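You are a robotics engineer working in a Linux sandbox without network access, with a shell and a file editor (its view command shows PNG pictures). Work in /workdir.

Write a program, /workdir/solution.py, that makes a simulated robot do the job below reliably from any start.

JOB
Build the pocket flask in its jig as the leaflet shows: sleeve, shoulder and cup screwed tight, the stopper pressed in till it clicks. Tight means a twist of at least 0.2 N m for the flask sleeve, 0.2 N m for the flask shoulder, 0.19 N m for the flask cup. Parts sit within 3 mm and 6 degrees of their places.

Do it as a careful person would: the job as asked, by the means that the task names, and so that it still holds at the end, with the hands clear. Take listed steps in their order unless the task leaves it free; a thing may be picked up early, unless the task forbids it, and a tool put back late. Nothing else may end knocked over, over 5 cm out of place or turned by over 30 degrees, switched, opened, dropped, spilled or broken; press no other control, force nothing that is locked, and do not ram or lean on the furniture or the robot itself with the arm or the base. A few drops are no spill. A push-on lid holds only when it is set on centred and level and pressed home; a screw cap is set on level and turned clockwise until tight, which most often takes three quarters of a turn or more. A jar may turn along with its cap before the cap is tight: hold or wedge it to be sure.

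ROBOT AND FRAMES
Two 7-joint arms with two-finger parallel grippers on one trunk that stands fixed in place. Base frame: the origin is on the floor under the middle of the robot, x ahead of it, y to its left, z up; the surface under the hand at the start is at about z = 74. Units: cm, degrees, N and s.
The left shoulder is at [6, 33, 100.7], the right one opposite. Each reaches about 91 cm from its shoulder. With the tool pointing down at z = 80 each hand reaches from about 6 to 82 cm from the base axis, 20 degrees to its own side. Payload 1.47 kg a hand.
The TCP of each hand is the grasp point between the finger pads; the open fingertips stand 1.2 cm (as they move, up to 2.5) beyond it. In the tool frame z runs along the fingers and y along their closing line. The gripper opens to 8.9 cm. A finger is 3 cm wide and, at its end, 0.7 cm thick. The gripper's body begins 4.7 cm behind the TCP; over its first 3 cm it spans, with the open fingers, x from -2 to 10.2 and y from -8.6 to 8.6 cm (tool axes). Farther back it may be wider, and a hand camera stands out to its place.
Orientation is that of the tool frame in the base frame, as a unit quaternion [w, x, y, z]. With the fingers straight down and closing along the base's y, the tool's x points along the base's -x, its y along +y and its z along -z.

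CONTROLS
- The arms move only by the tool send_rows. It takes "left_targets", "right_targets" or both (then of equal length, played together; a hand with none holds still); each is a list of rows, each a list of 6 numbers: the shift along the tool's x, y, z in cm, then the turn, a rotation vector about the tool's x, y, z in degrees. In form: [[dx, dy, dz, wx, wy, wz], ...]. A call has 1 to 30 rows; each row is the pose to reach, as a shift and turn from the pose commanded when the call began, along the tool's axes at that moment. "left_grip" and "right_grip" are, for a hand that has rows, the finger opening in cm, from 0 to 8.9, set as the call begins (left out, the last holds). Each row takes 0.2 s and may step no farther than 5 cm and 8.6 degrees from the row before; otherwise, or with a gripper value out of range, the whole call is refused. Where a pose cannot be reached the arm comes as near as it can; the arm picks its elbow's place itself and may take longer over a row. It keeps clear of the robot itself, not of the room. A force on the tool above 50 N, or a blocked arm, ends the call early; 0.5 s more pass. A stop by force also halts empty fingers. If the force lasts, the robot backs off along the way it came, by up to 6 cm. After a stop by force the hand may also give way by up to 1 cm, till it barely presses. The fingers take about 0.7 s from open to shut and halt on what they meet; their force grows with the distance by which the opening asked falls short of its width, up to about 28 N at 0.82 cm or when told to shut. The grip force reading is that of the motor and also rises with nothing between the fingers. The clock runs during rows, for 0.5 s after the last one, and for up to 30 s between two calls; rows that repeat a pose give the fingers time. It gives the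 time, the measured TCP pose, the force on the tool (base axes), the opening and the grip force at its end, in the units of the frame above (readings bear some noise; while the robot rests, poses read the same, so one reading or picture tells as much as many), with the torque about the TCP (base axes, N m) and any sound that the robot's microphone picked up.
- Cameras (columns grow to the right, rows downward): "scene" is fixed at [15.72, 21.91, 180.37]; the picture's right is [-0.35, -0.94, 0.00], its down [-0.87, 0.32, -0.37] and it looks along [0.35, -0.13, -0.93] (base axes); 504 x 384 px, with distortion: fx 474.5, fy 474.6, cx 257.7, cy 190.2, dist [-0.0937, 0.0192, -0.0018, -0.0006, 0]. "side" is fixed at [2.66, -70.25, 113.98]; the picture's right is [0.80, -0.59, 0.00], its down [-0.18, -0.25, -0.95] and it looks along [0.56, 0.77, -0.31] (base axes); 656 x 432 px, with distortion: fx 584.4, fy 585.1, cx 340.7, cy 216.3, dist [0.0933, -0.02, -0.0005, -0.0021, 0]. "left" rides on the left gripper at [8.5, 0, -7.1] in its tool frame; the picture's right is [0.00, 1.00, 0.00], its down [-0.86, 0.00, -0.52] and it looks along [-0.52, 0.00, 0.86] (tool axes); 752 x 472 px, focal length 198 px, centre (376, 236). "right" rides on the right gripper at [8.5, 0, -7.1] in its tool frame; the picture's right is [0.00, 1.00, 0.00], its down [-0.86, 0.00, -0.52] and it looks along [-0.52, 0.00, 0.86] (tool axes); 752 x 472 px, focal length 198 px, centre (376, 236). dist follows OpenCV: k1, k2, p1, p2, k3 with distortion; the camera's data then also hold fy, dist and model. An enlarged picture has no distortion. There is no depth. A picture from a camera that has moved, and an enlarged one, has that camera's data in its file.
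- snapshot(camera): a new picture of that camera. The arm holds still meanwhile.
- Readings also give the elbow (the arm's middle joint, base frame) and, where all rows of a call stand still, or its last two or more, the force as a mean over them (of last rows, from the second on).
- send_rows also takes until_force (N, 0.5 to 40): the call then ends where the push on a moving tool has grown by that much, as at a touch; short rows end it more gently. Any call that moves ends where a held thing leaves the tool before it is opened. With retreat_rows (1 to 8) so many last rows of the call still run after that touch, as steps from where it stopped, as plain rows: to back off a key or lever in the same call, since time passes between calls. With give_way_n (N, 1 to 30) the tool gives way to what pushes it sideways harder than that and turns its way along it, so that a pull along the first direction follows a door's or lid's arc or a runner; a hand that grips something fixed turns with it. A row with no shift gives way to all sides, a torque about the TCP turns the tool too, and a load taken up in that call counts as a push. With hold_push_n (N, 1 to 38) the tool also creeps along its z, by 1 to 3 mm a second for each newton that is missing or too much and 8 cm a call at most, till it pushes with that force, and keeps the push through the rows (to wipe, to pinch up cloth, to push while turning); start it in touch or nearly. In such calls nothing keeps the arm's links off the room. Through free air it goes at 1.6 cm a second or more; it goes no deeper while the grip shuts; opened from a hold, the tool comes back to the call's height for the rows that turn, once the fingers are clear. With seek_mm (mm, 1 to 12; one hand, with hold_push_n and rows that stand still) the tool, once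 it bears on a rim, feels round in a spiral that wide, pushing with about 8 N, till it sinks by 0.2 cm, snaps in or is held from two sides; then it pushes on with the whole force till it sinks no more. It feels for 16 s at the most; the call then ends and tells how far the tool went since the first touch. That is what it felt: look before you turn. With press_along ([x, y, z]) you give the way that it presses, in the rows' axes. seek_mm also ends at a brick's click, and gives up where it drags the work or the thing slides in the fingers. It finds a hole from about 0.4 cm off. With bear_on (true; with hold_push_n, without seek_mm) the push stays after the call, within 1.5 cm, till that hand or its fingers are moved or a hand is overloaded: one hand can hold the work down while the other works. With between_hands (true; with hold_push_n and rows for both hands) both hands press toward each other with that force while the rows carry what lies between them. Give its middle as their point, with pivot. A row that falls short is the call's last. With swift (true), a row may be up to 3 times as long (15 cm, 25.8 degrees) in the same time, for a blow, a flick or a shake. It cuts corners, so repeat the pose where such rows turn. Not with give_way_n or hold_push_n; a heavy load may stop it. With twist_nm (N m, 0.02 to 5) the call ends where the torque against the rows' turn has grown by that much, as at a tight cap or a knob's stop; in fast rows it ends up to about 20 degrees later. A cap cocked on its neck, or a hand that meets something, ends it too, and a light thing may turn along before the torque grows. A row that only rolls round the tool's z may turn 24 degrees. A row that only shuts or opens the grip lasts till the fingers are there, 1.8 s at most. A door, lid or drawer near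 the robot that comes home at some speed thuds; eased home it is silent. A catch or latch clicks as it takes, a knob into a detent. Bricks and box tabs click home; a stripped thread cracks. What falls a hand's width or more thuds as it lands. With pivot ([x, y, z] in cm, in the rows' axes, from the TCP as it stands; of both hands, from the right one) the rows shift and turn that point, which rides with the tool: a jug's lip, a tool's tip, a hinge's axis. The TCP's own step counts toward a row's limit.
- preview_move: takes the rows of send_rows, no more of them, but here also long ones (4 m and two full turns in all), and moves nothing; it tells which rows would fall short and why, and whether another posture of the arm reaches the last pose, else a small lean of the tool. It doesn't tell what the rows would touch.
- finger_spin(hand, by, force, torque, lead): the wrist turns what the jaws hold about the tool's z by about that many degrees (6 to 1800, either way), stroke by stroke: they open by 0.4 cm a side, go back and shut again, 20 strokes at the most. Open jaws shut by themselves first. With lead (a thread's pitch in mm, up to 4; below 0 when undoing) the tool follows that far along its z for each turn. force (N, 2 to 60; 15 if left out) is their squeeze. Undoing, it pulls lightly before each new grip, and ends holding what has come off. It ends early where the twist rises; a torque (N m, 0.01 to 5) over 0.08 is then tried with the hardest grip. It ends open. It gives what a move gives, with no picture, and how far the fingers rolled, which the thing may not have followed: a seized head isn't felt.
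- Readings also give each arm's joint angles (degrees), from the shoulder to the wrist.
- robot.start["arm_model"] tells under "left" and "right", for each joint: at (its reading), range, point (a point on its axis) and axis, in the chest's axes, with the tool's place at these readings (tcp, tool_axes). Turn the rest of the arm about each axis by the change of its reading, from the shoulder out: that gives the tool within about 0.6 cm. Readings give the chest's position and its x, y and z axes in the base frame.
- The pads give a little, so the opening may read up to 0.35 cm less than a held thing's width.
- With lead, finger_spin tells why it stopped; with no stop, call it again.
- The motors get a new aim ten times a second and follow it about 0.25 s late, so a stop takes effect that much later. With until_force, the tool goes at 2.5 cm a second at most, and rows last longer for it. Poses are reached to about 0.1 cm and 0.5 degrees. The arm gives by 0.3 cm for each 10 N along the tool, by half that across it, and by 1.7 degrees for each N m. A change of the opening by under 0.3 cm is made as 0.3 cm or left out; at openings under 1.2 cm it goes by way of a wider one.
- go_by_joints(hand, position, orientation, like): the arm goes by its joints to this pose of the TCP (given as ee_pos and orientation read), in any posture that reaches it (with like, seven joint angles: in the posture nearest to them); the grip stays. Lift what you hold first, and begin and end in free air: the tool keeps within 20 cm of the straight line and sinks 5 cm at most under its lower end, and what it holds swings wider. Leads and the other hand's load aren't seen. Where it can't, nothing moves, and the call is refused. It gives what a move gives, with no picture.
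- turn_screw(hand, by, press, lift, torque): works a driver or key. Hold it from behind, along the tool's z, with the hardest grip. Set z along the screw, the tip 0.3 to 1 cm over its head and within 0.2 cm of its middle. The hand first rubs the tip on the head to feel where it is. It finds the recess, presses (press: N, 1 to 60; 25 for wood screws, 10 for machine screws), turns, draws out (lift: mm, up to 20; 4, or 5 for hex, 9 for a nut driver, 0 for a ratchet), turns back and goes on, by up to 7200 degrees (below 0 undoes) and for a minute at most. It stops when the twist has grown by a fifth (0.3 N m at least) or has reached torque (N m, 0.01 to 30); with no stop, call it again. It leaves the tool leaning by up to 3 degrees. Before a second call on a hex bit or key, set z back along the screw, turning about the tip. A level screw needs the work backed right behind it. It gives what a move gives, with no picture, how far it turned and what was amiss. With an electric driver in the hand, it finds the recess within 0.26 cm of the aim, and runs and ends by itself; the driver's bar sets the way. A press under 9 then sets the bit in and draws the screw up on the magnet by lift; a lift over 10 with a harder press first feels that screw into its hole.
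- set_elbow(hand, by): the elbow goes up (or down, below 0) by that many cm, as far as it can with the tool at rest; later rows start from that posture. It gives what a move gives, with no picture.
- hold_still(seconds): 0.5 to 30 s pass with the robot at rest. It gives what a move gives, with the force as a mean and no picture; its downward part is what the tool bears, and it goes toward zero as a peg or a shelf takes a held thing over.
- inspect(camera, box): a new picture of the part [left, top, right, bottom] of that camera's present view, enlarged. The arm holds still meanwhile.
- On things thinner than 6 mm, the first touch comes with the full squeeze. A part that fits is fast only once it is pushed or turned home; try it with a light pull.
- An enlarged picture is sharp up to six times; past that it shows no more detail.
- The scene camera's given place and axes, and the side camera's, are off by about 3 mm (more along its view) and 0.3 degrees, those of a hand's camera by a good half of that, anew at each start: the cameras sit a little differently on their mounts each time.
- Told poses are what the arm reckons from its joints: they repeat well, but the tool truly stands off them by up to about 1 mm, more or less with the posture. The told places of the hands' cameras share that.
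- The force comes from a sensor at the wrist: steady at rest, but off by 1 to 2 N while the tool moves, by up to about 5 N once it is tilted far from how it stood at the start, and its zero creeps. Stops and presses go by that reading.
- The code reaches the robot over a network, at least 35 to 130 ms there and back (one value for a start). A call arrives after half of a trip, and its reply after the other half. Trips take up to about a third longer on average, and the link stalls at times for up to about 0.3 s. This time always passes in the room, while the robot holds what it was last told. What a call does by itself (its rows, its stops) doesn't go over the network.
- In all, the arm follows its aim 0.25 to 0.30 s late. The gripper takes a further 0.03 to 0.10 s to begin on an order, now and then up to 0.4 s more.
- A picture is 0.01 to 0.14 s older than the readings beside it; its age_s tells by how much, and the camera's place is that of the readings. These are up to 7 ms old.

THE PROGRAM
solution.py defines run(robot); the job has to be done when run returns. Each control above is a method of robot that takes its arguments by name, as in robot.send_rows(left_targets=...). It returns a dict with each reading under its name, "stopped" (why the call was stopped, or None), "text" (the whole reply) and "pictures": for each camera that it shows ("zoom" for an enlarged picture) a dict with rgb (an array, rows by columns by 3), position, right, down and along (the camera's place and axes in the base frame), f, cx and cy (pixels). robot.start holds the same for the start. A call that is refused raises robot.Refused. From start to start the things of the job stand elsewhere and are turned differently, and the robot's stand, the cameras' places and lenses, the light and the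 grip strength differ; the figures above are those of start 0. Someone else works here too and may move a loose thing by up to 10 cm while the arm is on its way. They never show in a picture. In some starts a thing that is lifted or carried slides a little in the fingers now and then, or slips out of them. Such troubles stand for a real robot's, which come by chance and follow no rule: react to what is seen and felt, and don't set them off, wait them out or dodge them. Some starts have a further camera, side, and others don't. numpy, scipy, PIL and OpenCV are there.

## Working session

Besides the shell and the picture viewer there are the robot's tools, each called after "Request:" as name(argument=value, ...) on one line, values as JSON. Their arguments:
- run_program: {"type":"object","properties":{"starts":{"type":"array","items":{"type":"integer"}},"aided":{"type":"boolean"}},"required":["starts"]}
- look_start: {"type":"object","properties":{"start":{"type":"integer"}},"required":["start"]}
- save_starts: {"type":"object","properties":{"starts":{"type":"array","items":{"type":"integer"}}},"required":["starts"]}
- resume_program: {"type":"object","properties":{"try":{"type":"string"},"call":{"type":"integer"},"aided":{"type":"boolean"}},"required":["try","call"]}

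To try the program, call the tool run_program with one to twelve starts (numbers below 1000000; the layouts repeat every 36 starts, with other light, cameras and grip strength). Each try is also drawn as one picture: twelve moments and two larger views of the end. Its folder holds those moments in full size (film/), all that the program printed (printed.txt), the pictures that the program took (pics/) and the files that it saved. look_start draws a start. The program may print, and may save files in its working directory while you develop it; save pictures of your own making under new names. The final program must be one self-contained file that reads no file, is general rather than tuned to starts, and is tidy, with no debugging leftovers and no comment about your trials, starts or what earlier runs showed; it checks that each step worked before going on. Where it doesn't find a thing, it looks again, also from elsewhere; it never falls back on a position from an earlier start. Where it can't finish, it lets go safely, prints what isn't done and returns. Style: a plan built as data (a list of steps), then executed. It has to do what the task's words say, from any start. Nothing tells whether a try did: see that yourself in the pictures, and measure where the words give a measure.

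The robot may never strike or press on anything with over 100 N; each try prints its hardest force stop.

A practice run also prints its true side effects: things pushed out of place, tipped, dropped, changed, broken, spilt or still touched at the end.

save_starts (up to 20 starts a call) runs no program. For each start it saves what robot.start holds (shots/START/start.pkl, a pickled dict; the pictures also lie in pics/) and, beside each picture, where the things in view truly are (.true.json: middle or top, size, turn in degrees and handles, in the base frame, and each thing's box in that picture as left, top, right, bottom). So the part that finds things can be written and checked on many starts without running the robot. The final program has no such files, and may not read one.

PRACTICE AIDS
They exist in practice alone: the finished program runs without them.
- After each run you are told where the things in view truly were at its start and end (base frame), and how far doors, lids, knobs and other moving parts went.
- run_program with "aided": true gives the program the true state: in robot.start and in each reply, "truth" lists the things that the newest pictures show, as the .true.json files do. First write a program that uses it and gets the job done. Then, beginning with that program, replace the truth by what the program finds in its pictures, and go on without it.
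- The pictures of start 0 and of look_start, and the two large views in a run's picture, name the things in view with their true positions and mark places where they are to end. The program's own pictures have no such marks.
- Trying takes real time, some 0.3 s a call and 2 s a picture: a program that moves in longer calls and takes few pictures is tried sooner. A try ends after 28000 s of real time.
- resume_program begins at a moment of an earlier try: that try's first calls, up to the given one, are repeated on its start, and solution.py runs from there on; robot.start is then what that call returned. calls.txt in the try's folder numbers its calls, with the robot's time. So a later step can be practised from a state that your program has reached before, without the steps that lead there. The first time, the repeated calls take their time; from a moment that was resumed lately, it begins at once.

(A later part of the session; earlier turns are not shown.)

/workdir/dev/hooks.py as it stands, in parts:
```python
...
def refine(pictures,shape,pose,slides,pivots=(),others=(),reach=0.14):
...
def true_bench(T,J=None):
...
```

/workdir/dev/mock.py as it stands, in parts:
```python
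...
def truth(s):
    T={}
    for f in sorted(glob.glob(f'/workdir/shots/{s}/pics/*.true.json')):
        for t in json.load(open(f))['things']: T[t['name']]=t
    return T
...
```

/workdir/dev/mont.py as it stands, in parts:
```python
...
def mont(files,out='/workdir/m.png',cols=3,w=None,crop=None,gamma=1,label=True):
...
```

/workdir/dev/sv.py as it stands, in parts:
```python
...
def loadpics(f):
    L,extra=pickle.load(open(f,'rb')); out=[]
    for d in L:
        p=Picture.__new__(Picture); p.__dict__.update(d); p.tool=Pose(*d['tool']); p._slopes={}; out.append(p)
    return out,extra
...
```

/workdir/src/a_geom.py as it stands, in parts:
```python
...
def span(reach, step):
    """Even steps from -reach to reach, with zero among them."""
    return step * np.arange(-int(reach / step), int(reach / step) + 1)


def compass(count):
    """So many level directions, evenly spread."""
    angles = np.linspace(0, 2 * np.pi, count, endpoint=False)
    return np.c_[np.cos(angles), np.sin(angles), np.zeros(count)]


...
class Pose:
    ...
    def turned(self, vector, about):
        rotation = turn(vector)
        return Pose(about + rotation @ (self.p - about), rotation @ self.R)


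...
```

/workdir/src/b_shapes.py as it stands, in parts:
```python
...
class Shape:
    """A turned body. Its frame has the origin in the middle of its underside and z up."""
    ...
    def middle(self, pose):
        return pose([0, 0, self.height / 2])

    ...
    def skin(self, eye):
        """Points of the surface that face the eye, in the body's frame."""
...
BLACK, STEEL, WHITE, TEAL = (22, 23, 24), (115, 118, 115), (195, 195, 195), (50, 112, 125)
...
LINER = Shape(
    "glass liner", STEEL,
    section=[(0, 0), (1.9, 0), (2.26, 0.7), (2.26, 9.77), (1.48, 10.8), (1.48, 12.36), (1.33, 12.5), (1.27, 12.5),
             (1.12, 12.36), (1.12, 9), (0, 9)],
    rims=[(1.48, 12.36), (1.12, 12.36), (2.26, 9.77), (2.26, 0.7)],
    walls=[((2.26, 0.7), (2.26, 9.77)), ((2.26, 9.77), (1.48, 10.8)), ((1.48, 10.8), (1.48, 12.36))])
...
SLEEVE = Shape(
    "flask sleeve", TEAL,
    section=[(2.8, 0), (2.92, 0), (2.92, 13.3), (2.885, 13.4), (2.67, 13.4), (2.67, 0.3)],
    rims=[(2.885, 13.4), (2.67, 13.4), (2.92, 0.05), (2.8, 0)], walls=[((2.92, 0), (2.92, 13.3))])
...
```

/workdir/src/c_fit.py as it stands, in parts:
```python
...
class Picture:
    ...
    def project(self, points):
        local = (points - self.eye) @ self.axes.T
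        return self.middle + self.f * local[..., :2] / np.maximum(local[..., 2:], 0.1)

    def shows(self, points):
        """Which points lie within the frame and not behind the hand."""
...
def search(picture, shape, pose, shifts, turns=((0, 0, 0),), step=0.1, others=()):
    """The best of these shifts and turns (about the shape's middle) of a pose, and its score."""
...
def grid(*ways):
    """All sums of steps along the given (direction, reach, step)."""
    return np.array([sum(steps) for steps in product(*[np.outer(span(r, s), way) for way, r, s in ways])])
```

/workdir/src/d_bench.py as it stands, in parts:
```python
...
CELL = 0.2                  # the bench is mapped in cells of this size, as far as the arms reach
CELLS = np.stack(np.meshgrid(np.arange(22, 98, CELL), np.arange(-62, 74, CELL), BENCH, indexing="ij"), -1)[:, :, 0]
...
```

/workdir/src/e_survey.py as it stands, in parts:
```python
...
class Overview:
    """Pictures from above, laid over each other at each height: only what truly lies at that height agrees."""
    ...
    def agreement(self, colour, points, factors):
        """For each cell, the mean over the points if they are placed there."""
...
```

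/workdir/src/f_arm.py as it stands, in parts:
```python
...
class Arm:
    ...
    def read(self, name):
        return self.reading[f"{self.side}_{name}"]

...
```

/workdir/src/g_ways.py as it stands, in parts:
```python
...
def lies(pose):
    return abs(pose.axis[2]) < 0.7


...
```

```bash
cd /workdir/dev; for f in build.sh spy.py hooks.py e5.py e7.py mock.py v5.py sv.py lib.py ends.py tr2.py err.py sk.py sk2.py; do echo "#### $f"; cat $f; done
```

```text
#### build.sh
#!/bin/bash
# usage: build.sh tail.py
cd /workdir; cat src/[a-y]_*.py dev/spy.py dev/hooks.py "$1" > solution.py; python3 -m py_compile solution.py
#### spy.py
import pickle, time
np.set_printoptions(precision=3,suppress=True,linewidth=220)
def log(*a):
    with open('log.txt','a') as f: print(*a,file=f)
class Spy:
    def __init__(s,robot):
        s._r=robot; s.Refused=robot.Refused; s.start=robot.start; s.n=0; s.k=0; s.truth={}
        s._keep('start',{},robot.start)
    def _keep(s,name,k,r):
        d={a:b for a,b in r.items() if a!='pictures'}
        d['pictures']={c:{a:b for a,b in p.items() if a!='rgb'} for c,p in r.get('pictures',{}).items()}
        for t in r.get('truth') or []: s.truth[t['name']]=t
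        with open('trace.pkl','ab') as f: pickle.dump((s.n,name,k,d),f)
    def __getattr__(s,name):
        def call(**k):
            r=getattr(s._r,name)(**k); s.n+=1; s._keep(name,k,r); return r
        return call
#### hooks.py
from PIL import Image
_refine=refine; _kept=[0]; _spy=[None]
def refine(pictures,shape,pose,slides,pivots=(),others=(),reach=0.14):
    f=_refine(pictures,shape,pose,slides,pivots,others,reach)
    import sys; who=sys._getframe(1).f_code.co_name
    if _spy[0] is not None and who!='_quiet' and not who.startswith(('find','<','survey','verify')):
        pic=pictures[0]; _kept[0]+=1; nm='k%03d_%03d_%s_%s'%(_kept[0],_spy[0].n,shape.name.replace(' ','_').replace("'",''),who)
        log('    fit',nm,'moved',f.pose.p-pose.p,'tilt %.1f yaw %.1f match %.2f'%(angle_between(f.pose.axis,pose.axis),heading(f.pose.R[:,0]),f.match))
        N=[(a.name,b.p,b.R) for a,b in [(shape,f.pose)]+list(others)]
        pickle.dump((pic.rgb if not getattr(pic,'_saved',None) else pic._saved,{k:(v if k!='tool' else (v.p,v.R)) for k,v in pic.__dict__.items() if k not in('rgb','_slopes')},N),open(nm+'.pkl','wb'))
        if not getattr(pic,'_saved',None): pic._saved=nm+'.pkl'
    return f
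def _note(s,*a): log(' [%d %.0fs]'%(s.robot.n,max(x.reading['time_s'] for x in s.arms)),*a)
Builder.note=_note
def _peek(s,step,tag):
    if not s.robot.truth: return
    S=step.part; c=s.jig([0,0,step.seat+S.height/2]); rad=max(4,S.height/2+2)
    sc=s.robot.start['pictures'].get('side')
    if sc is None: s.robot.snapshot(camera='scene')
    else:
        d=c-sc['position']; z=d@sc['along']; x=d@sc['right']/z; y=d@sc['down']/z; r2=x*x+y*y; k=1+sc['dist'][0]*r2+sc['dist'][1]*r2*r2
        u=sc['cx']+sc['f']*x*k; v=sc['cy']+sc['f']*y*k; hh=max(36,sc['f']*rad/z); W,H=sc['rgb'].shape[1::-1]; hw=hh*W/H
        u=np.clip(u,hw,W-hw); v=np.clip(v,hh,H-hh)
        z=s.robot.inspect(camera='side',box=[int(u-hw),int(v-hh),int(u+hw),int(v+hh)])['pictures']['zoom']
        Image.fromarray(z['rgb']).save('side_%03d_%s_%s.png'%(s.robot.n,S.name.split()[-1],tag))
    t=s.robot.truth[S.name if S is not LINER else 'slim glass liner']
    s.note('TRUTH',tag,S.name,t['centre'],t['yaw'],'tilt',t['tilt'],t['foot_top_z'])
Builder.peek=_peek
def tpose(S,t):
    c=np.array(t['centre'])
    if S is RING: return Pose(np.r_[c[:2]+[0,1.05],75.95],turn(t['yaw']*Z))
    if t['tilt']>45:
        R=turn(t['yaw']*Z)@turn(90*Y); return Pose(np.r_[c[:2],74+S.radius]-R[:,2]*S.height/2,R)
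    return Pose(np.r_[c[:2],t['foot_top_z'][0]],turn((t['yaw']+30*(S is FOOT))*Z))
def true_bench(T,J=None):
    T['glass liner']=T['slim glass liner']
    if J is None: J=np.r_[np.array(T['carrying ring']['centre'][:2])+[-6.05,24.6],74]
    th={JIG:Pose(J),STAND:Pose(J+[5,16.3,0])}
    for st in PLAN: th[st.part]=tpose(st.part,T[st.part.name])
    m=np.ones(CELLS.shape[:2],np.uint8); d=CELLS-J
    for x0,x1,y0,y1 in((-5.7,5.7,-5.7,5.7),(1,9,12.3,20.3),(2,10,-30,-12),(-95,-24,-95,95)): m[(d[...,0]>x0)&(d[...,0]<x1)&(d[...,1]>y0)&(d[...,1]<y1)]=0
    f=(ndimage.distance_transform_edt(m)*CELL).astype(np.float32)
    return Bench(th,J[1]+54,J[1]-49,J[0]+21,f)
def keep(name,pics,extra=None):
    pickle.dump(([{k:(v if k!='tool' else (v.p,v.R)) for k,v in p.__dict__.items() if k!='_slopes'} for p in pics],extra),open(name+'.pkl','wb'))
#### e5.py


def _survey(s):
    for arm in s.arms: arm.move(arm.drawn_in(arm.stance.at_height(max(arm.pose.p[2],100)),STRETCH))
    pics=s.look_round(); keep('survey%03d'%s.robot.n,pics,dict(s.robot.truth))
    b=true_bench(s.robot.truth,s.jig.p if JIG in s.bench.things else None)
    for S in s.built:
        if S in s.bench.things: b.things[S]=s.bench.things[S]
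    s.bench=b; s.arms[0].outermost=b.wall-13.5
Builder.survey=_survey
def _probe(s,step,arm):
    if step.part is CUP:
        s.peek(step,'tight')
        for S in (SHOULDER,SLEEVE): s.note('   yaw',S.name,s.robot.truth[S.name]['yaw'])
        if PROBE:
          for t in (.45,.6,.8,1.1):
            arm.call("finger_spin", by=90, force=25, torque=t, lead=PITCH); s.note('probe',t,arm.reading["fingers rolled"],arm.reading["stopped"],arm.reading.get("heard"))
            s.peek(step,'probe'); s.note('   yaw',[s.robot.truth[S.name]['yaw'] for S in (SHOULDER,SLEEVE,FOOT)])
Builder.probe=_probe
def look_ends(b):
    pose=b.bench.things[SLEEVE]; arm=b.arms[0]; pics=[]; tags=[]
    b.make_room(arm)
    for z,sg in((13.4,1),(0,-1)):
        c=pose([0,0,z]); best=None
        for yaw in range(0,360,15):
            for out,dz in((10,12),(7,12),(10,17)):
                st=Stance(np.zeros(3),yaw); st=st.shifted(c+sg*out*pose.axis+(dz+2)*Z-st.pose(CAMERA_AT))
                loc=CAMERA_AXES@(st.pose.inverse(c)-CAMERA_AT)
                cost=stance_costs(b.bench,arm,[st],8.9,[],3)[0]+angle_between(loc,Z)/30+(dz+10-out)/10+100*(not b.bench.within(arm,st.p))
                if best is None or cost<best[0]: best=(cost,st)
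        if best[0]<50:
            b.travel(arm,best[1],8.9); pics.append(arm.look(c,4)); tags.append(z)
    keep('ends',pics,(tags,pose.p,pose.R))
def run(robot):
    global PROBE
    robot=_spy[0]=Spy(robot); b=Builder(robot)
    b.survey(); PROBE=b.jig.p[1]>6
    for arm in b.arms[::-1]: b.calibrate(arm); b.note('cal',arm.axis,arm.mount-CAMERA_AT)
    look_ends(b)
    log('LEFT',[s.part.name for s in b.build(PLAN)])
#### e7.py
def run(robot):
    robot=_spy[0]=Spy(robot); s=Builder(robot)
    for arm in s.arms: arm.move(arm.drawn_in(arm.stance.at_height(max(arm.pose.p[2],100)),STRETCH))
    pics=s.look_round(); keep('survey%03d'%s.robot.n,pics,dict(s.robot.truth)); log('ok')
#### mock.py
# ideal robot with stubbed sight: exercises the logic and watches elbows, wrists and clearances
import sys,os,pickle,json,glob,time,numpy as np
os.makedirs('/tmp/mock',exist_ok=True); os.chdir('/tmp/mock')
G={}; exec(compile(open('/workdir/solution.py').read(),'solution.py','exec'),G); globals().update({k:v for k,v in G.items() if k[0]!='_'})
def truth(s):
    T={}
    for f in sorted(glob.glob(f'/workdir/shots/{s}/pics/*.true.json')):
        for t in json.load(open(f))['things']: T[t['name']]=t
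    return T
class Mock:
    class Refused(Exception): pass
    def __init__(s,n):
        s.start=pickle.load(open(f'/workdir/shots/{n}/start.pkl','rb')); s.T=truth(n); s.start['truth']=list(s.T.values()); s.r={k:v for k,v in s.start.items() if k!='pictures'}
        s.arm={h:Arm(s,h) for h in('left','right')}; s.pose={h:a.pose for h,a in s.arm.items()}; s.j={h:np.array(s.start[h+'_joint angles']) for h in s.arm}
        s.rows=0; s.swings=0; s.worst=dict(elbow=-99,q6=99,margin=99,miss=0,gap=99); s.where={}; s.n=0
        s.wall=s.T['carrying ring']['centre'][1]+24.6+54
    def out(s,**k):
        s.n+=1
        for h,p in s.pose.items():
            x,y,z,w=Rotation.from_matrix(p.R).as_quat(); s.r[h+'_ee_pos']=p.p.tolist(); s.r[h+'_orientation']=[w,x,y,z]; s.r[h+'_joint angles']=s.j[h].tolist()
        return {**s.r,'stopped':None,**k}
    def bad(s,key,v,sign):
        if sign*v>sign*s.worst[key]:
            s.worst[key]=round(float(v),1); f=sys._getframe(2); names=[]
            while f:
                if f.f_code.co_filename=='solution.py' and f.f_code.co_name not in('call','send','follow','move','run','build','fit'): names.append(f.f_code.co_name)
                if 'step' in f.f_locals and hasattr(f.f_locals['step'],'part'): part=f.f_locals['step'].part.name.split()[-1]; names.append('') if 0 else None; s.part=part
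                f=f.f_back
            s.where[key]=getattr(s,'part','')+':'+'/'.join(names[:2])
    def send_rows(s,**k):
        h='left' if 'left_targets' in k else 'right'; p0=s.pose[h]; rows=k[h+'_targets']; assert 1<=len(rows)<=30; last=p0; c=s.arm[h].chain
        o='right' if h=='left' else 'left'
        for r in rows:
            p=p0@Pose(np.array(r[:3]),turn(r[3:])); d=last.inverse@p
            assert np.linalg.norm(d.p)<=5 and np.linalg.norm(Rotation.from_matrix(d.R).as_rotvec(degrees=True))<=8.6,('row too long',d.p)
            last=p; j=s.j[h]=c.track(s.j[h],p); t,pts,_=c.forward(j); s.rows+=1
            if h=='left': s.bad('elbow',pts[3][1]-s.wall,1)
            s.bad('q6',abs(j[5]),-1); s.bad('margin',np.minimum(j-c.range[:,0],c.range[:,1]-j).min(),-1); s.bad('miss',np.linalg.norm(t.p-p.p),1)
            A=p(HB[:,:3]); B=s.pose[o](HB[:,:3]); s.bad('gap',(np.linalg.norm(A[:,None]-B,axis=-1)-HB[:,3]-HB[:,3:]).min(),-1)
        s.pose[h]=last
        if h+'_grip' in k:
            g=k[h+'_grip']; s.r[h+'_gripper_width']=g+.9 if all(np.allclose(r,0,atol=1e-6) for r in rows) and g<s.r[h+'_gripper_width']-2 else g
        return s.out(**({'heard':'snap'} if k.get('hold_push_n',0)>20 else {}))
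    def go_by_joints(s,hand,position,orientation,like=None): s.j[hand]=np.array(like); s.swings+=1; return s.out()
    def finger_spin(s,hand,**k): return s.out(**{'stopped':'the twist at the wrist rose','fingers rolled':530})
    def shot(s,h):
        if h not in s.pose: return dict(rgb=np.zeros((8,8,3),np.uint8))
        A=CAMERA_AXES@s.pose[h].R.T; return dict(rgb=np.zeros((472,752,3),np.uint8),right=A[0],down=A[1],along=A[2],f=198,cx=376,cy=236)
    def snapshot(s,camera): return {'pictures':{camera:s.shot(camera)}}
    def inspect(s,camera,box): assert 0<=box[0]<box[2]<=752 and 0<=box[1]<box[3]<=472,box; return {'pictures':{'zoom':s.shot(camera)}}
HB=hand_balls(6)[::12]; HB=np.r_[HB,hand_balls(6)[-5:]]
G['search']=lambda picture,shape,pose,*a,**k:(pose,1.); G['refine']=lambda pictures,shape,pose,*a,**k:Fit(pose,1.); G['keep']=lambda *a:None
if os.path.exists('/workdir/dev/mock_extra.py'): exec(open('/workdir/dev/mock_extra.py').read())
for n in map(int,sys.argv[1:]):
    open('log.txt','w'); m=Mock(n); t=time.time(); G['run'](m)
    print(n,'calls',m.n,'rows',m.rows,'swings',m.swings,'%.0fs'%(time.time()-t),' '.join(f'{k} {v}({m.where[k]})' if {'elbow':v>-13,'q6':v<12,'margin':v<5,'miss':v>.3,'gap':v<4}[k] else '' for k,v in m.worst.items()),open('log.txt').read().split('\n')[-2][:80],flush=True)
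#### v5.py
from sv import *
import lib
exec(open('hooks.py').read().split('def tpose')[1].join(['def tpose','']).split('def keep')[0],globals())
ims=[]
for f in sorted(sum([glob.glob('/workdir/runs/'+a) for a in sys.argv[1:]],[])):
  pics,T=loadpics(f); tb=true_bench(T); n=f.split('/')[-2][9:]; N={}
  lib.survey_note=lambda c,things:N.__setitem__(c.shape,c)
  t=time.time(); b=read_bench(pics,{}); J=tb.things[JIG].p; out=[]
  for S,c in N.items():
    for o,po in b.things.items():
        if o is not S: c.rule_out(o,po)
    m=S.middle(b.things[S]); d=np.linalg.norm((CELLS-m)[...,:2],axis=-1); far=c.scores*(d>(6 if S.long else 2.5)); k=np.unravel_index(far.argmax(),far.shape); sc=c.scores[d<.5].max()
    off=np.linalg.norm((m-S.middle(tb.things[S]))) if S in tb.things else 0
    ax=angle_between(b.things[S].axis,tb.things[S].axis) if S in tb.things else 0
    if S is SLEEVE: ax=min(ax,180-ax)
    if S is RING: ax=abs(wrap(heading(b.things[S].R[:,0])+90))
    if off>.6 or ax>4 or far.max()>.55*sc or sc<.2: out.append('%s off %.1f ax %.0f %.2f/%.2f@%s'%(S.name.split()[-1],off,ax,sc,far.max(),(CELLS[k]-J)[:2].round()))
  print(n,'%.0fs'%(time.time()-t),'wall %.1f rack %.1f leaf %.1f'%(b.wall-J[1],b.rack-J[1],b.leaflet-J[0]),[S.name for S in FIXTURES+PARTS if S not in N],'; '.join(out),flush=True)
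  o=Overview(pics); rgb=sum(o.flattened([p.rgb*o.weight[...,None] for p in pics],1.0))/(sum(o.flattened([o.weight]*8,1.0))[...,None]+1e-3); rgb=rgb.astype(np.uint8)
  rgb[(b.flat>0)&(b.flat<.3)]=(255,255,0)
  for S,po in b.things.items(): d=footprint(S,po); rgb[np.abs(d)<.12]=(255,0,255)
  im=np.ascontiguousarray(rgb[::-1,::-1]); cv2.putText(im,n,(4,16),0,.6,(255,255,0),2); ims.append(im)
mont(ims[:9],cols=3)
#### sv.py
from lib import *
def loadpics(f):
    L,extra=pickle.load(open(f,'rb')); out=[]
    for d in L:
        p=Picture.__new__(Picture); p.__dict__.update(d); p.tool=Pose(*d['tool']); p._slopes={}; out.append(p)
    return out,extra
if __name__=='__main__':
    pics,T=loadpics(glob.glob('/workdir/runs/'+sys.argv[1])[0]); mont([p.rgb for p in pics],cols=2)
#### lib.py
import sys,pickle,json,glob,os,time
for _f in sorted(glob.glob('/workdir/src/[a-y]_*.py')): exec(compile(open(_f).read(),_f,'exec'),globals())
from mont import mont
np.set_printoptions(precision=3,suppress=True,linewidth=200)
def draw(pic,items,gamma=0.75,k=1):
    im=(255*(pic.rgb/255.)**gamma).astype(np.uint8)
    if k!=1: im=cv2.resize(im,None,fx=k,fy=k,interpolation=cv2.INTER_CUBIC)
    for shape,pose in items:
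        pts,_=pic.outline(shape,pose)
        for u in pic.project(pose(pts)): cv2.circle(im,tuple(np.round(((u+.5)*k-.5)*16).astype(int)),12,(255,0,255),-1,cv2.LINE_AA,4)
    return im
def loadpkl(f,opening=8.9):
    z=pickle.load(open(f,'rb')); A=np.array([z['right'],z['down'],z['along']])
    return Picture(z,z['position']-A.T@CAMERA_AXES@CAMERA_AT,opening)
def truth(s):
    T={}
    for f in sorted(glob.glob(f'/workdir/shots/{s}/pics/*.true.json')):
        for t in json.load(open(f))['things']: T[t['name']]=t
    T['glass liner']=T['slim glass liner']
    return T
def loadkeep(f):
    rgb,d,items=pickle.load(open(f,'rb'))
    p=Picture.__new__(Picture); p.__dict__.update(d); p.rgb=rgb; p.tool=Pose(*d['tool']); p._slopes={}
    N={v.name:v for v in globals().values() if isinstance(v,Shape)}
    return p,[(N[n],Pose(a,b)) for n,a,b in items]
#### ends.py
from sk import *
ims=[]
for f in sorted(glob.glob('/workdir/runs/01[34]*/k*sleeve_sight_loose.pkl')):
    p,items=lk(f); S,pose=items[0]
    e=pose.inverse(p.eye)
    top=e[2]>6.7
    if not(e[2]>13.4 or e[2]<0): print(f[-50:],'no end',e); continue
    z=13.4*top; g=span(3.3,.02); u,v=np.meshgrid(g,g)
    up=unit(np.r_[e[:2],0]); side=np.cross(Z,up)
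    P=pose(u[...,None]*side-v[...,None]*up+z*Z)
    im=(255*(sample(p.rgb,p.project(P))/255.)**.6).astype(np.uint8); cv2.putText(im,('top ' if top else 'bottom ')+f.split('/')[-2][4:]+(' lying' if abs(pose.axis[2])<.5 else ''),(4,16),0,.5,(255,255,0),1); ims.append(im)
mont(ims,cols=4)
#### tr2.py
import sys,pickle,numpy as np
np.set_printoptions(precision=2,suppress=True,linewidth=220)
def load(run):
    f=open(f'/workdir/runs/{run}/trace.pkl','rb'); out=[]
    while True:
        try: out.append(pickle.load(f))
        except EOFError: return out
if __name__=='__main__':
  T=load(sys.argv[1])
  for n,name,k,d in T[int(sys.argv[2]):int(sys.argv[3])+1]:
    side=k.get('hand') or ('left' if 'left_targets' in k else 'right' if 'right_targets' in k else None)
    if not side or side+'_ee_pos' not in d: print(n,name); continue
    o={a:b for a,b in k.items() if 'targets' not in a and a not in('hand','position','orientation','like','press_along')}
    print(n,name[:9],side[0],'%.0fs'%d['time_s'],len(k.get(side+'_targets',[])),o,np.array(d[side+'_ee_pos']),'F',np.array(d[side+'_force']),'T',np.array(d[side+'_torque']),'w',d[side+'_gripper_width'],'g',d[side+'_grip_force'],(d['stopped'] or '')[:60],d.get('heard') or '')
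#### err.py
# how the measured pose stands off the commanded one at the end of plain calls (commanded pose followed exactly as the robot counts it)
import sys,glob,os
from lib import *
from tr2 import load
def P(d,s):
    w,x,y,z=d[s+'_orientation']; return Pose(np.array(d[s+'_ee_pos']),Rotation.from_quat([x,y,z,w]).as_matrix())
T=load(sys.argv[1]); a,b=int(sys.argv[2]),int(sys.argv[3])
cmd={s:P(T[0][3],s) for s in('left','right')}
for n,name,k,d in T[1:]:
    s=k.get('hand') or ('left' if 'left_targets' in k else 'right' if 'right_targets' in k else None)
    if not s or s+'_ee_pos' not in d: continue
    m=P(d,s); old=cmd[s]
    if name=='send_rows' and not d['stopped'] and 'hold_push_n' not in k:
        r=k[s+'_targets'][-1]; cmd[s]=cmd[s]@Pose(np.array(r[:3]),turn(r[3:]))
        if a<=n<=b: print(n,s[0],'move',cmd[s].p-old.p,'off',m.p-cmd[s].p,Rotation.from_matrix(m.R@cmd[s].R.T).as_rotvec(degrees=True),k.get('until_force',''))
    else:
        if a<=n<=b:
            if name=='send_rows':
                r=k[s+'_targets'][-1]; print(n,s[0],'STOP asked',(cmd[s]@Pose(np.array(r[:3]),turn(r[3:]))).p-old.p,'went',m.p-old.p,(d['stopped'] or '')[:50])
            else: print(n,name)
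        cmd[s]=m
#### sk.py
import sys
from lib import *
def lk(f):
    p,items=loadkeep(f)
    if isinstance(p.rgb,str): p.rgb=pickle.load(open(os.path.join(os.path.dirname(f),p.rgb),'rb'))[0]
    return p,items
if __name__=='__main__':
    ims=[]
    for pat in sys.argv[1:]:
        for f in sorted(glob.glob('/workdir/runs/'+pat)):
            p,items=lk(f); im=draw(p,items[:1]); cv2.putText(im,f.split('/')[-2][4:]+' '+f.split('/')[-1][:-4],(4,16),0,.55,(255,255,0),1); ims.append(im)
    mont(ims,cols=2)
#### sk2.py
from sk import *
ims=[]
for pat in sys.argv[1:]:
    for f in sorted(glob.glob('/workdir/runs/'+pat)):
        p,items=lk(f); a=draw(p,items[:1]); b=draw(p,[]); a[:,376:]=b[:,376:]; im=np.ascontiguousarray(a[:,126:626]); cv2.putText(im,f.split('/')[-2][9:]+' '+f.split('/')[-1][:-4],(4,16),0,.5,(255,255,0),1); ims.append(im)
mont(ims,cols=3)
```

```bash
cd /workdir/dev; cat > v7.py <<'EOF'
from sv import *
import collections
C=collections.Counter()
for s in range(36):
    for n in truth(s): C[n]+=1
print(dict(C))
exec(open('hooks.py').read().split('def tpose')[1].join(['def tpose','']).split('def keep')[0],globals())
for f in sorted(glob.glob('/workdir/runs/016*/survey0*')+glob.glob('/workdir/runs/018*/survey*')):
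    pics,T=loadpics(f); tb=true_bench(T); o=Overview(pics); po=tb.things[LINER]
    if lies(po): continue
    i,j=np.round((po.p-CELLS[0,0])[:2]/CELL).astype(int); out=[]
    for r,z in LINER.rims+[(1.3,12.5)]:
        w=compass(24); d=2*np.arctan2(w[:,1],w[:,0])+np.pi
        out.append(o.agreement(None,r*w+z*Z,-np.c_[np.cos(d),np.sin(d)])[i-2:i+3,j-2:j+3].max())
    sk=LINER.skin(500*Z); out.append(o.agreement(LINER.colour,sk,np.ones((len(sk),1)))[i,j])
    sk=np.array([w+z*Z for w in compass(4) for z in (2,4,6,8)]); out.append(o.agreement(LINER.colour,sk,np.ones((len(sk),1)))[i,j])
    print(f.split('/')[-2],np.array(out))
EOF
python3 v7.py
```

```text
{'flask foot': 36, 'foot spring': 36, 'liner cushion': 36, 'slim glass liner': 36, 'spacer ring': 36, 'neck seal': 36, 'carrying ring': 36, 'inner beaker': 36, 'flask sleeve': 36, 'flask shoulder': 36, 'flask stopper': 36, 'flask cup': 36, 'temperature probe': 28, 'glass liner': 36, 'test flask': 7, 'leaflet': 2}
016_start10 [0.584 0.635 0.403 0.146 0.599 0.355 0.238]
016_start16 [0.689 0.706 0.41  0.259 0.662 0.479 0.244]
016_start4 [0.762 0.711 0.337 0.278 0.748 0.403 0.175]
016_start7 [0.726 0.648 0.43  0.26  0.678 0.398 0.186]
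018_start37 [0.71  0.652 0.338 0.215 0.726 0.32  0.09 ]
018_start38 [0.745 0.646 0.367 0.197 0.672 0.536 0.348]
018_start48 [0.729 0.716 0.379 0.29  0.738 0.319 0.173]
018_start57 [0.733 0.708 0.395 0.22  0.705 0.503 0.356]
018_start59 [0.662 0.702 0.237 0.125 0.662 0.415 0.413]
018_start60 [0.75  0.61  0.356 0.215 0.696 0.548 0.199]
018_start62 [0.673 0.735 0.329 0.295 0.693 0.465 0.413]
018_start71 [0.783 0.706 0.462 0.28  0.705 0.338 0.211]
```

```bash
cd /workdir/dev; ls ../runs/*/ends.pkl; cat > v8.py <<'EOF'
from sv import *
ims=[]
for f in sorted(glob.glob('/workdir/runs/*/ends.pkl')):
    pics,(tags,p,R)=loadpics(f)
    for pic,t in zip(pics,tags):
        im=(255*(pic.rgb/255.)**.7).astype(np.uint8)[:,140:612].copy(); cv2.putText(im,f.split('/')[-2]+' z=%g'%t,(4,16),0,.6,(255,255,0),1); ims.append(cv2.resize(im,(380,380)))
print(len(ims)); mont(ims[:16],cols=4)
EOF
python3 v8.py
```

```text
../runs/015_start10/ends.pkl
../runs/015_start16/ends.pkl
../runs/015_start4/ends.pkl
../runs/015_start7/ends.pkl
../runs/016_start10/ends.pkl
../runs/016_start16/ends.pkl
../runs/016_start4/ends.pkl
../runs/016_start7/ends.pkl
16
```

View /workdir/dev/m.png

```text
The path /workdir/dev/m.png does not exist. Please provide a valid path.
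```

```bash
cd /workdir/dev; cat mont.py; cat > v9.py <<'EOF'
from sv import *
f=glob.glob('/workdir/runs/018_start62/survey*')[0]
pics,T=loadpics(f); ims=[]
for f in sorted(glob.glob('/workdir/runs/018*/survey*'))[:6]:
  pics,T=loadpics(f); t=T['slim glass liner']; c=np.array(t['centre'])
  for p in pics:
    if p.shows(c[None])[0] and len(ims)<24:
        u,v=p.project(c).astype(int); im=np.pad(p.rgb,((60,60),(60,60),(0,0)))[v:v+120,u:u+120]; ims.append(cv2.resize(im,(240,240),interpolation=cv2.INTER_CUBIC))
mont(ims,cols=6,out='m2.png') if 'out' in mont.__code__.co_varnames else None
EOF
python3 v9.py; ls *.png
```

```text
import sys
from PIL import Image, ImageDraw
def mont(files,out='/workdir/m.png',cols=3,w=None,crop=None,gamma=1,label=True):
    ims=[Image.open(f).convert('RGB') if isinstance(f,str) else Image.fromarray(f) for f in files]
    if crop: ims=[i.crop((int(i.width*crop),0,int(i.width*(1-crop)),i.height)) for i in ims]
    if w: ims=[i.resize((w,int(i.height*w/i.width)),Image.LANCZOS) for i in ims]
    if gamma!=1: ims=[i.point(lambda v:int(255*(v/255)**gamma)) for i in ims]
    W=max(i.width for i in ims);H=max(i.height for i in ims)
    M=Image.new('RGB',(W*cols,H*((len(ims)+cols-1)//cols)))
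    for k,i in enumerate(ims):
        if label and isinstance(files[k],str): ImageDraw.Draw(i).text((3,3),files[k].split('/')[-1],fill=(255,255,0))
        M.paste(i,(W*(k%cols),H*(k//cols)))
    M.save(out)
m2.png
```

View /workdir/m.png

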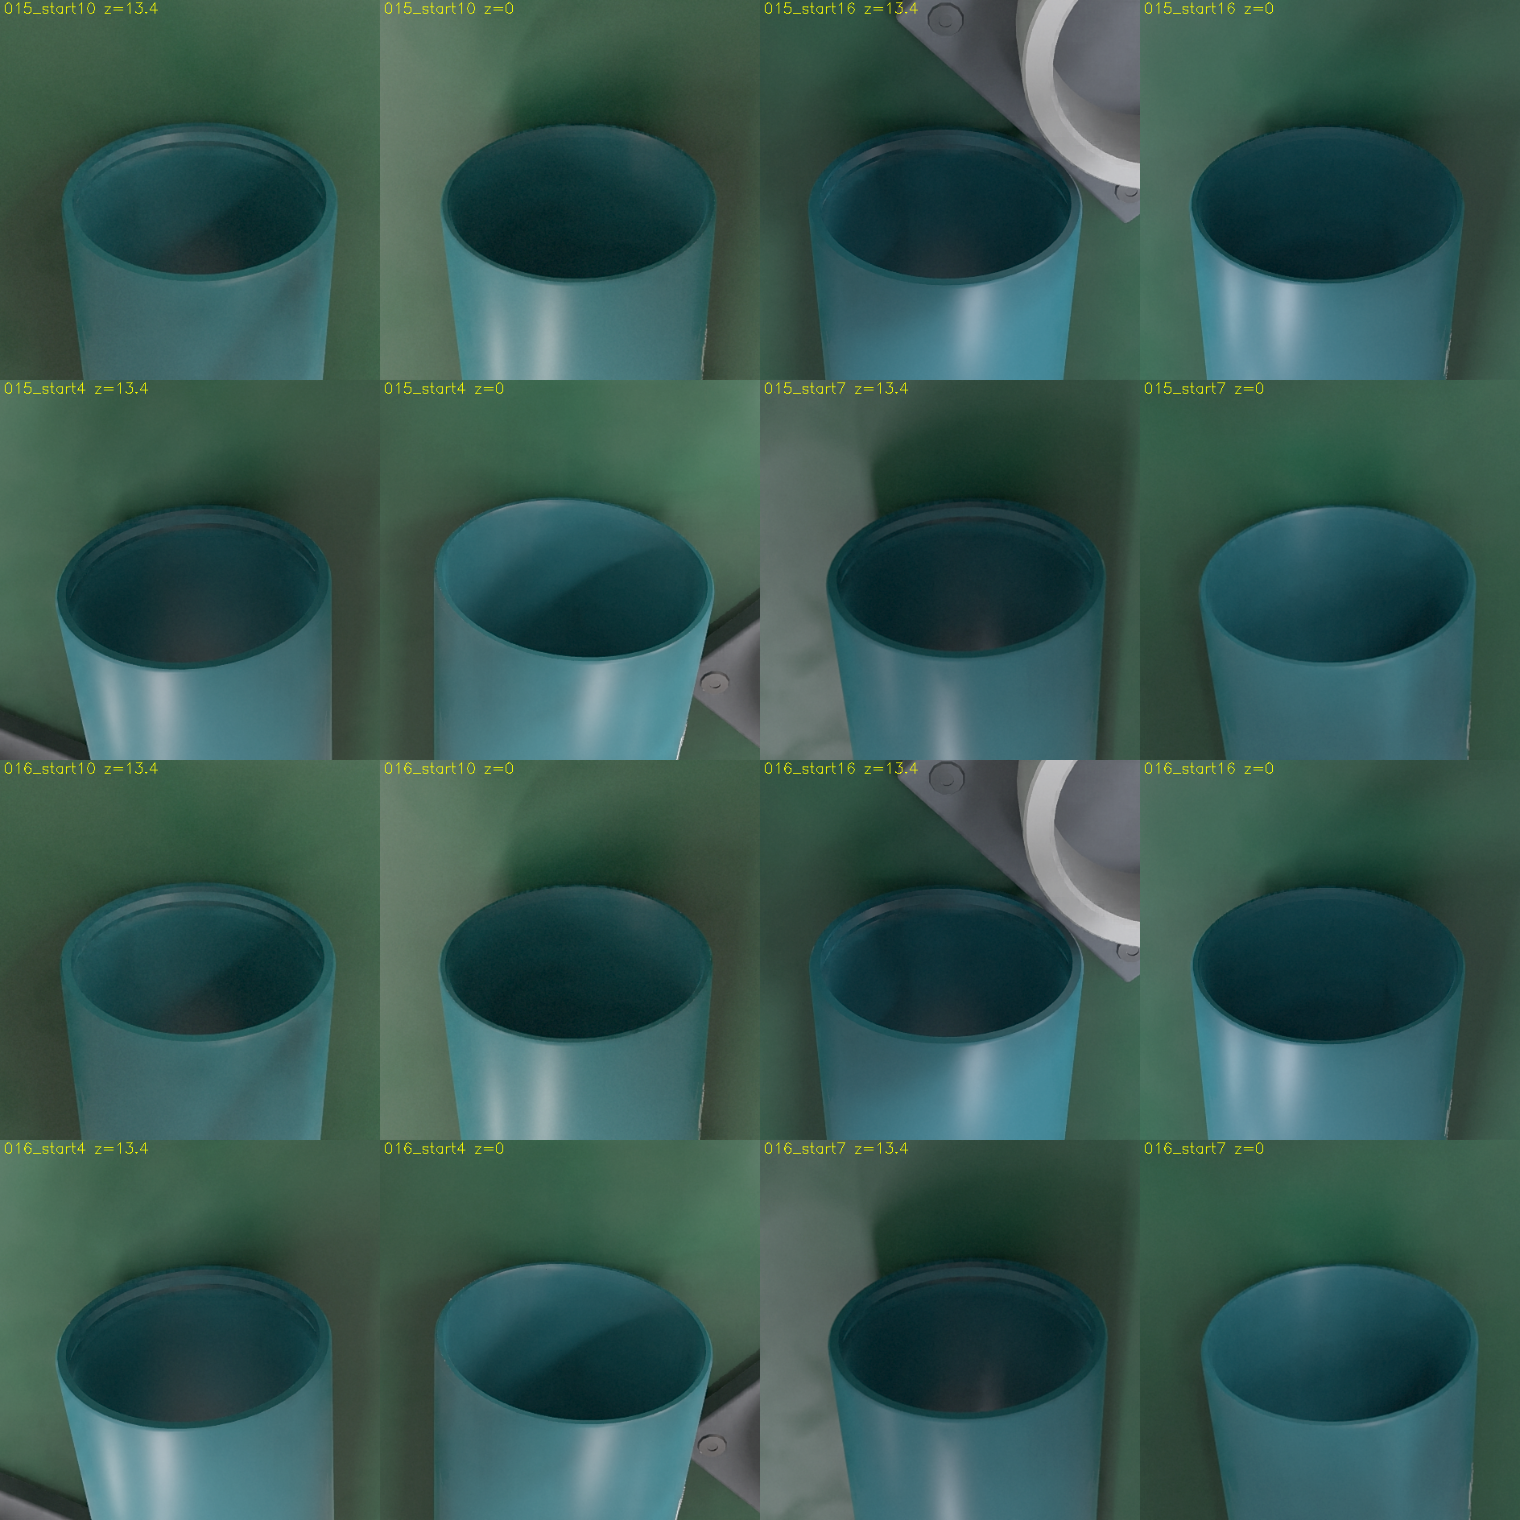

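View /workdir/dev/m2.png

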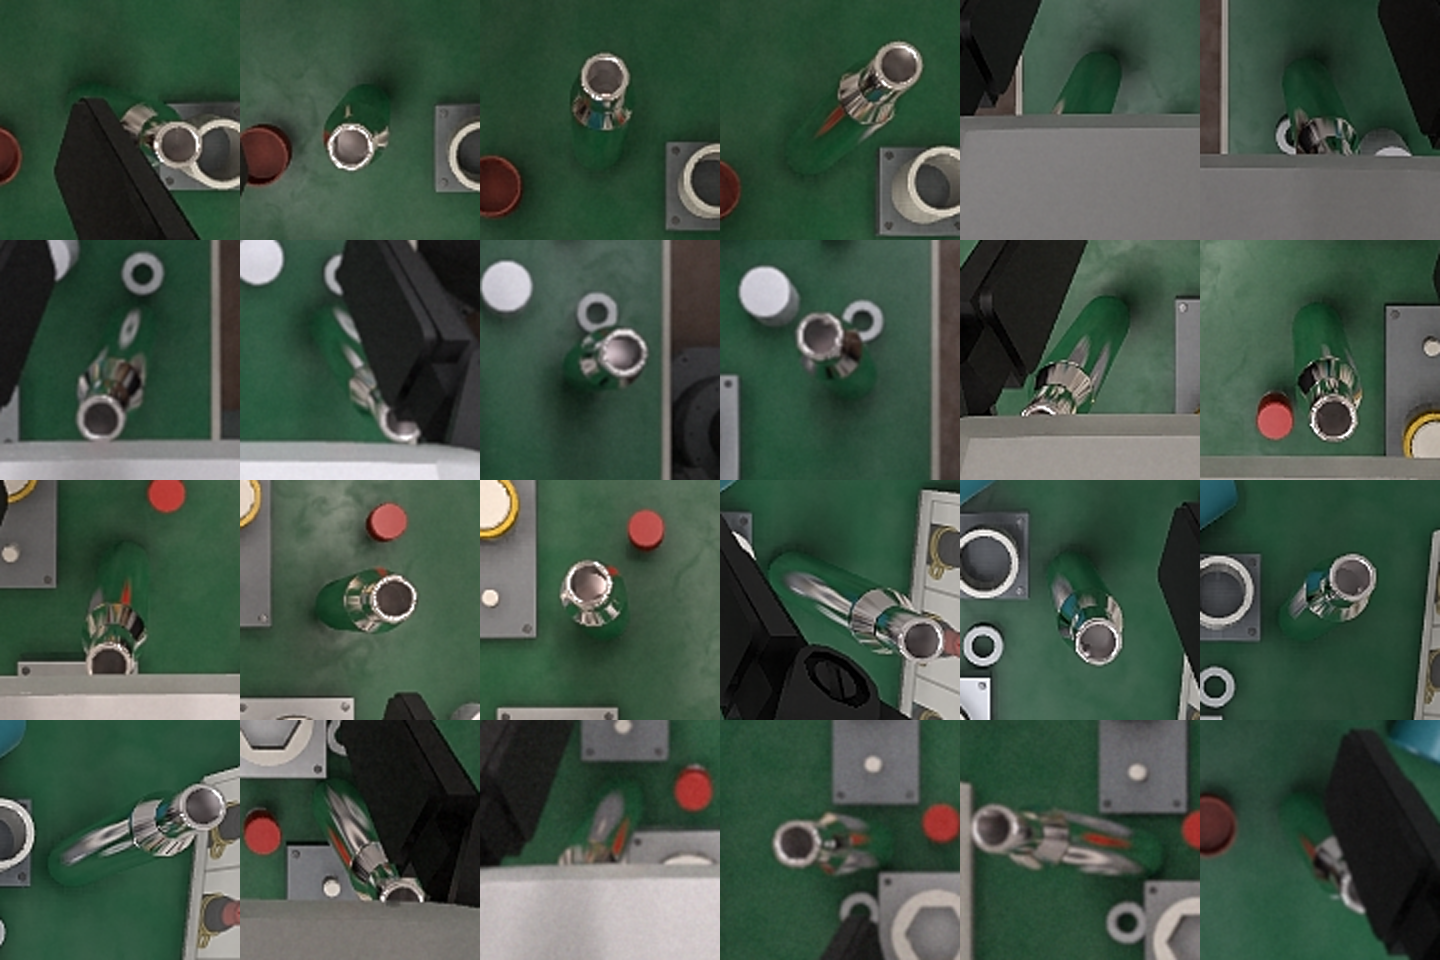

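```bash
cd /workdir/dev; cat > v8.py <<'EOF'
from sv import *
END=Shape("end",TEAL,SLEEVE.section,rims=[(2.9,13.38)],walls=[((2.92,9),(2.92,13.3))])
ims=[]
for f in sorted(glob.glob('/workdir/runs/*/ends.pkl')):
    pics,(tags,p,R)=loadpics(f)
    for pic,t in zip(pics,tags):
        pose=Pose(p,R)
        if t==0: pose=pose.turned(180*Z,SLEEVE.middle(pose))
        g,sc=search(pic,END,pose,grid((X,.7,.1),(Y,.7,.1)),span(4,2)[:,None]*Z)
        fit=refine([pic],END,g,[X,Y],[3*Z]); po=fit.pose
        prof=[]
        for d in np.arange(.2,1.3,.05):
            TH=Shape("t",TEAL,SLEEVE.section,rims=[(2.62,13.4-d)])
            prof.append(search(pic,TH,po,np.zeros((1,3)),step=.03)[1])
        TH=Shape("t",TEAL,SLEEVE.section,rims=[(2.62,12.8)])
        s1=search(pic,TH,po,grid((po.axis,.3,.02)),step=.05)[1]
        print(f.split('/')[-2],t,'%.2f'%fit.match,'%.2f'%s1,(np.array(prof)*100).round().astype(int))
EOF
python3 v8.py
```

```text
015_start10 13.4 0.78 0.57 [13  8 22 55 38 27 32  9 12 14 18 17 13  7  6  7  8  5  7  6  3  3]
015_start10 0 0.69 0.10 [15 10 11  8  9  7  6  6  5  8  4  8  6  8  8  6  7  5  5 10  5  7]
015_start16 13.4 0.74 0.40 [14 12 25 42 26 26 20 14 13 16 15 17 11  7  4  7  4  5  5  4  6  7]
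015_start16 0 0.71 0.10 [20 18  9  8  7  5  6 11  6  3  6  3  8  4  5  5  5  6  5  5  2  2]
015_start4 13.4 0.71 0.51 [13 11 26 49 23 26 22 14 11  5 11 12  4  8  7  5  6  4  3  4  4  4]
015_start4 0 0.71 0.09 [17 13  7  7  9  8  8  6  7  8  6  5  6  5  8  4  4  6  6  5  8  7]
015_start7 13.4 0.77 0.50 [ 8 11 31 45 18 29 18 10 10  6 18 15  8  6  3  8  8  4  5  5  4  4]
015_start7 0 0.62 0.10 [ 5  5 10  6  6  4  3  4  3  5  3  3  3  3  3  3  4  4  3  7  4  6]
016_start10 13.4 0.77 0.53 [15 10 14 51 39 27 31  5 10 14 13 11 13  8  7  5  9  7  8  4  4  5]
016_start10 0 0.64 0.09 [18 11  9  6  7  9  9  6  7  7  6  7  6  6  8  7  4  3  6  5 11  5]
016_start16 13.4 0.76 0.43 [13 12 19 42 25 26 16 13 14 15 15 15 10  9  6  5  9  4  4  4  6  6]
016_start16 0 0.65 0.08 [21 18 11 11  7  7  7  7  3  4  6  5  5  4  5  6  6  4  5  4  3  4]
016_start4 13.4 0.79 0.51 [10 15 21 44 26 19 25 13 12  8 14 12  6  5  7  7  5  5  4  3  3  4]
016_start4 0 0.66 0.10 [14 16 12 10  8  7 10  5  3  5  6  5  4  2  3  4  6  5  8  9  4  4]
016_start7 13.4 0.80 0.52 [ 8  6 19 46 34 20 28 10 10  6 15 18 12  4  7  3  7  7  5  7  2  5]
016_start7 0 0.67 0.07 [5 5 8 5 1 4 4 6 3 5 4 5 4 2 2 6 3 4 4 4 6 1]
```

```bash
cd /workdir/dev; cat > v10.py <<'EOF'
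from sv import *
R=[];O=[]
for s in range(36):
    T=truth(s); J=np.array(T['carrying ring']['centre'][:2])+[-6.05,24.6]
    for n,t in T.items():
        c=np.array(t['centre'][:2])
        if n in('temperature probe','test flask'): O.append((n,(c-J).round(),t['size'] if 'size' in t else 0,t['foot_top_z']))
        elif n!='leaflet': R.append((np.linalg.norm(c),min(np.linalg.norm(c-[6,33]),np.linalg.norm(c-[6,-33])),c[0]))
print(np.max(R,0),np.min(R,0)); print(*O[:8],sep='\n')
EOF
python3 v10.py; cd ..; grep -h "sight_loose" runs/01[3-7]*/log.txt | awk '{n=$2; sub(/^k[0-9]*_[0-9]*_/,"",n); a[n]=a[n]" "$NF} END{for(k in a) print k, a[k]}'; grep -h "check" runs/01[3-7]*/log.txt | grep fit | awk '{n=$2; sub(/^k[0-9]*_[0-9]*_/,"",n); a[n]=a[n]" "$NF} END{for(k in a) print k, a[k]}'; grep -h TROUBLE runs/016*/log.txt
```

```text
[91.995 80.794 86.6  ] [34.433 28.206 31.3  ]
('temperature probe', array([ -7., -52.]), [1.5, 1.5, 9.8], [73.7, 75.7])
('temperature probe', array([ -7., -52.]), [1.5, 1.5, 9.8], [73.7, 75.7])
('test flask', array([  8., -54.]), [5.8, 5.8, 18.6], [74.6, 93.2])
('temperature probe', array([-11., -50.]), [1.5, 1.5, 9.8], [73.7, 75.7])
('test flask', array([  8., -54.]), [5.8, 5.8, 18.6], [74.6, 93.2])
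('temperature probe', array([ -7., -52.]), [1.5, 1.5, 9.8], [73.7, 75.7])
('temperature probe', array([ -7., -52.]), [1.5, 1.5, 9.8], [73.7, 75.7])
('temperature probe', array([ -7., -52.]), [1.5, 1.5, 9.8], [73.7, 75.7])
flask_shoulder_sight_loose  0.76 0.86 0.87 0.87
flask_sleeve_sight_loose  0.48 0.51 0.50 0.53 0.56 0.51 0.74 0.65 0.66 0.80 0.73 0.91 0.61 0.85 0.89 0.77 0.86
carrying_ring_sight_loose  0.94 0.90 0.81 0.93
liner_cushion_sight_loose  0.64 0.88 0.71 0.98 0.96 0.96 0.99 0.97 0.96 0.96 0.99 1.00 0.97 0.96
foot_spring_sight_loose  0.79 0.71 0.80 0.71 0.94 0.82 0.92 0.94 0.79 0.89 0.96 0.85 0.90 0.94
flask_foot_sight_loose  0.89 0.87 0.92 0.96 0.94 0.94 0.97 0.95 0.95 0.96 0.96 0.93 0.96 0.95 0.95 0.94 0.95 0.96
neck_seal_sight_loose  0.89 0.87 0.99 0.97 0.98 0.98 0.95 1.00
spacer_ring_sight_loose  0.74 0.69 0.67 0.91 0.93 0.92 0.92 0.91 0.89 0.93
inner_beaker_sight_loose  0.56 0.99 0.94 0.98
flask_stopper_sight_loose  0.75 0.96 0.95 0.95
flask_cup_sight_loose  0.52 0.94 0.98 0.98
glass_liner_sight_loose  0.61 0.57 0.63 0.64 0.75 0.72 0.71 0.65 0.58 0.76 0.79
flask_sleeve_check  0.46 0.75 0.68 0.77 0.35 0.77 0.49 0.90 0.83 0.85 0.89 0.85 0.83
neck_seal_check  0.44 0.47 0.90 0.89 0.94
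spacer_ring_check  0.34 0.69 0.63 0.71 0.19 0.77 0.28 0.76 0.81 0.82 0.77 0.78 0.80 0.79 0.78
flask_cup_check  0.50 0.75 0.95 0.95 0.97
inner_beaker_check  0.76 0.79 0.97 0.96 0.97
foot_spring_check  0.86 0.87 0.83 0.88 0.77 0.81 0.87 0.83 0.93 0.96 0.87 0.90 0.96 0.99 0.89 0.94 0.95 0.92 0.89 0.94 0.93
flask_shoulder_check  0.49 0.80 0.81 0.83 0.82
glass_liner_check  0.25 0.61 0.36 0.67 0.65 0.69 0.61 0.74 0.45 0.64 0.73 0.82 0.24 0.78 0.83 0.80 0.85
liner_cushion_check  0.55 0.97 0.97 0.97 0.44 0.96 0.42 0.99 0.31 1.00 0.36 0.93 0.46 0.54 0.55 0.94 0.95 0.53 0.93 0.95 0.61 0.96 0.47 0.90 0.96 0.55 0.94 0.49 0.97 0.54 0.97 0.97 0.55 0.95 0.93 0.98 0.90 0.98 0.97 0.95 0.99 0.98
carrying_ring_check  0.69 0.79 0.68 0.81 0.77
flask_foot_check  0.86 0.84 0.85 0.83 0.36 0.84 0.92 0.93 0.93 0.94 0.91 0.91 0.94 0.94 0.88 0.89 0.95 0.90 0.91 0.90 0.96 0.91 0.90 0.92 0.92
flask_stopper_check  0.82 0.83 0.97 0.91 0.89
 [101 246s] TROUBLE it sits askew
 [117 276s] TROUBLE it sits askew
 [133 303s] TROUBLE it sits askew
 [155 344s] TROUBLE stopped in row 5 (left hand): the held thing left the tool; the commanded pose is now the measured one
 [258 623s] TROUBLE it does not show between the fingers
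 [94 191s] TROUBLE it sits askew
 [111 228s] TROUBLE it sits askew
 [126 248s] TROUBLE it sits askew
 [142 271s] TROUBLE it sits askew
 [158 292s] TROUBLE it sits askew
 [167 308s] TROUBLE it does not show between the fingers
```

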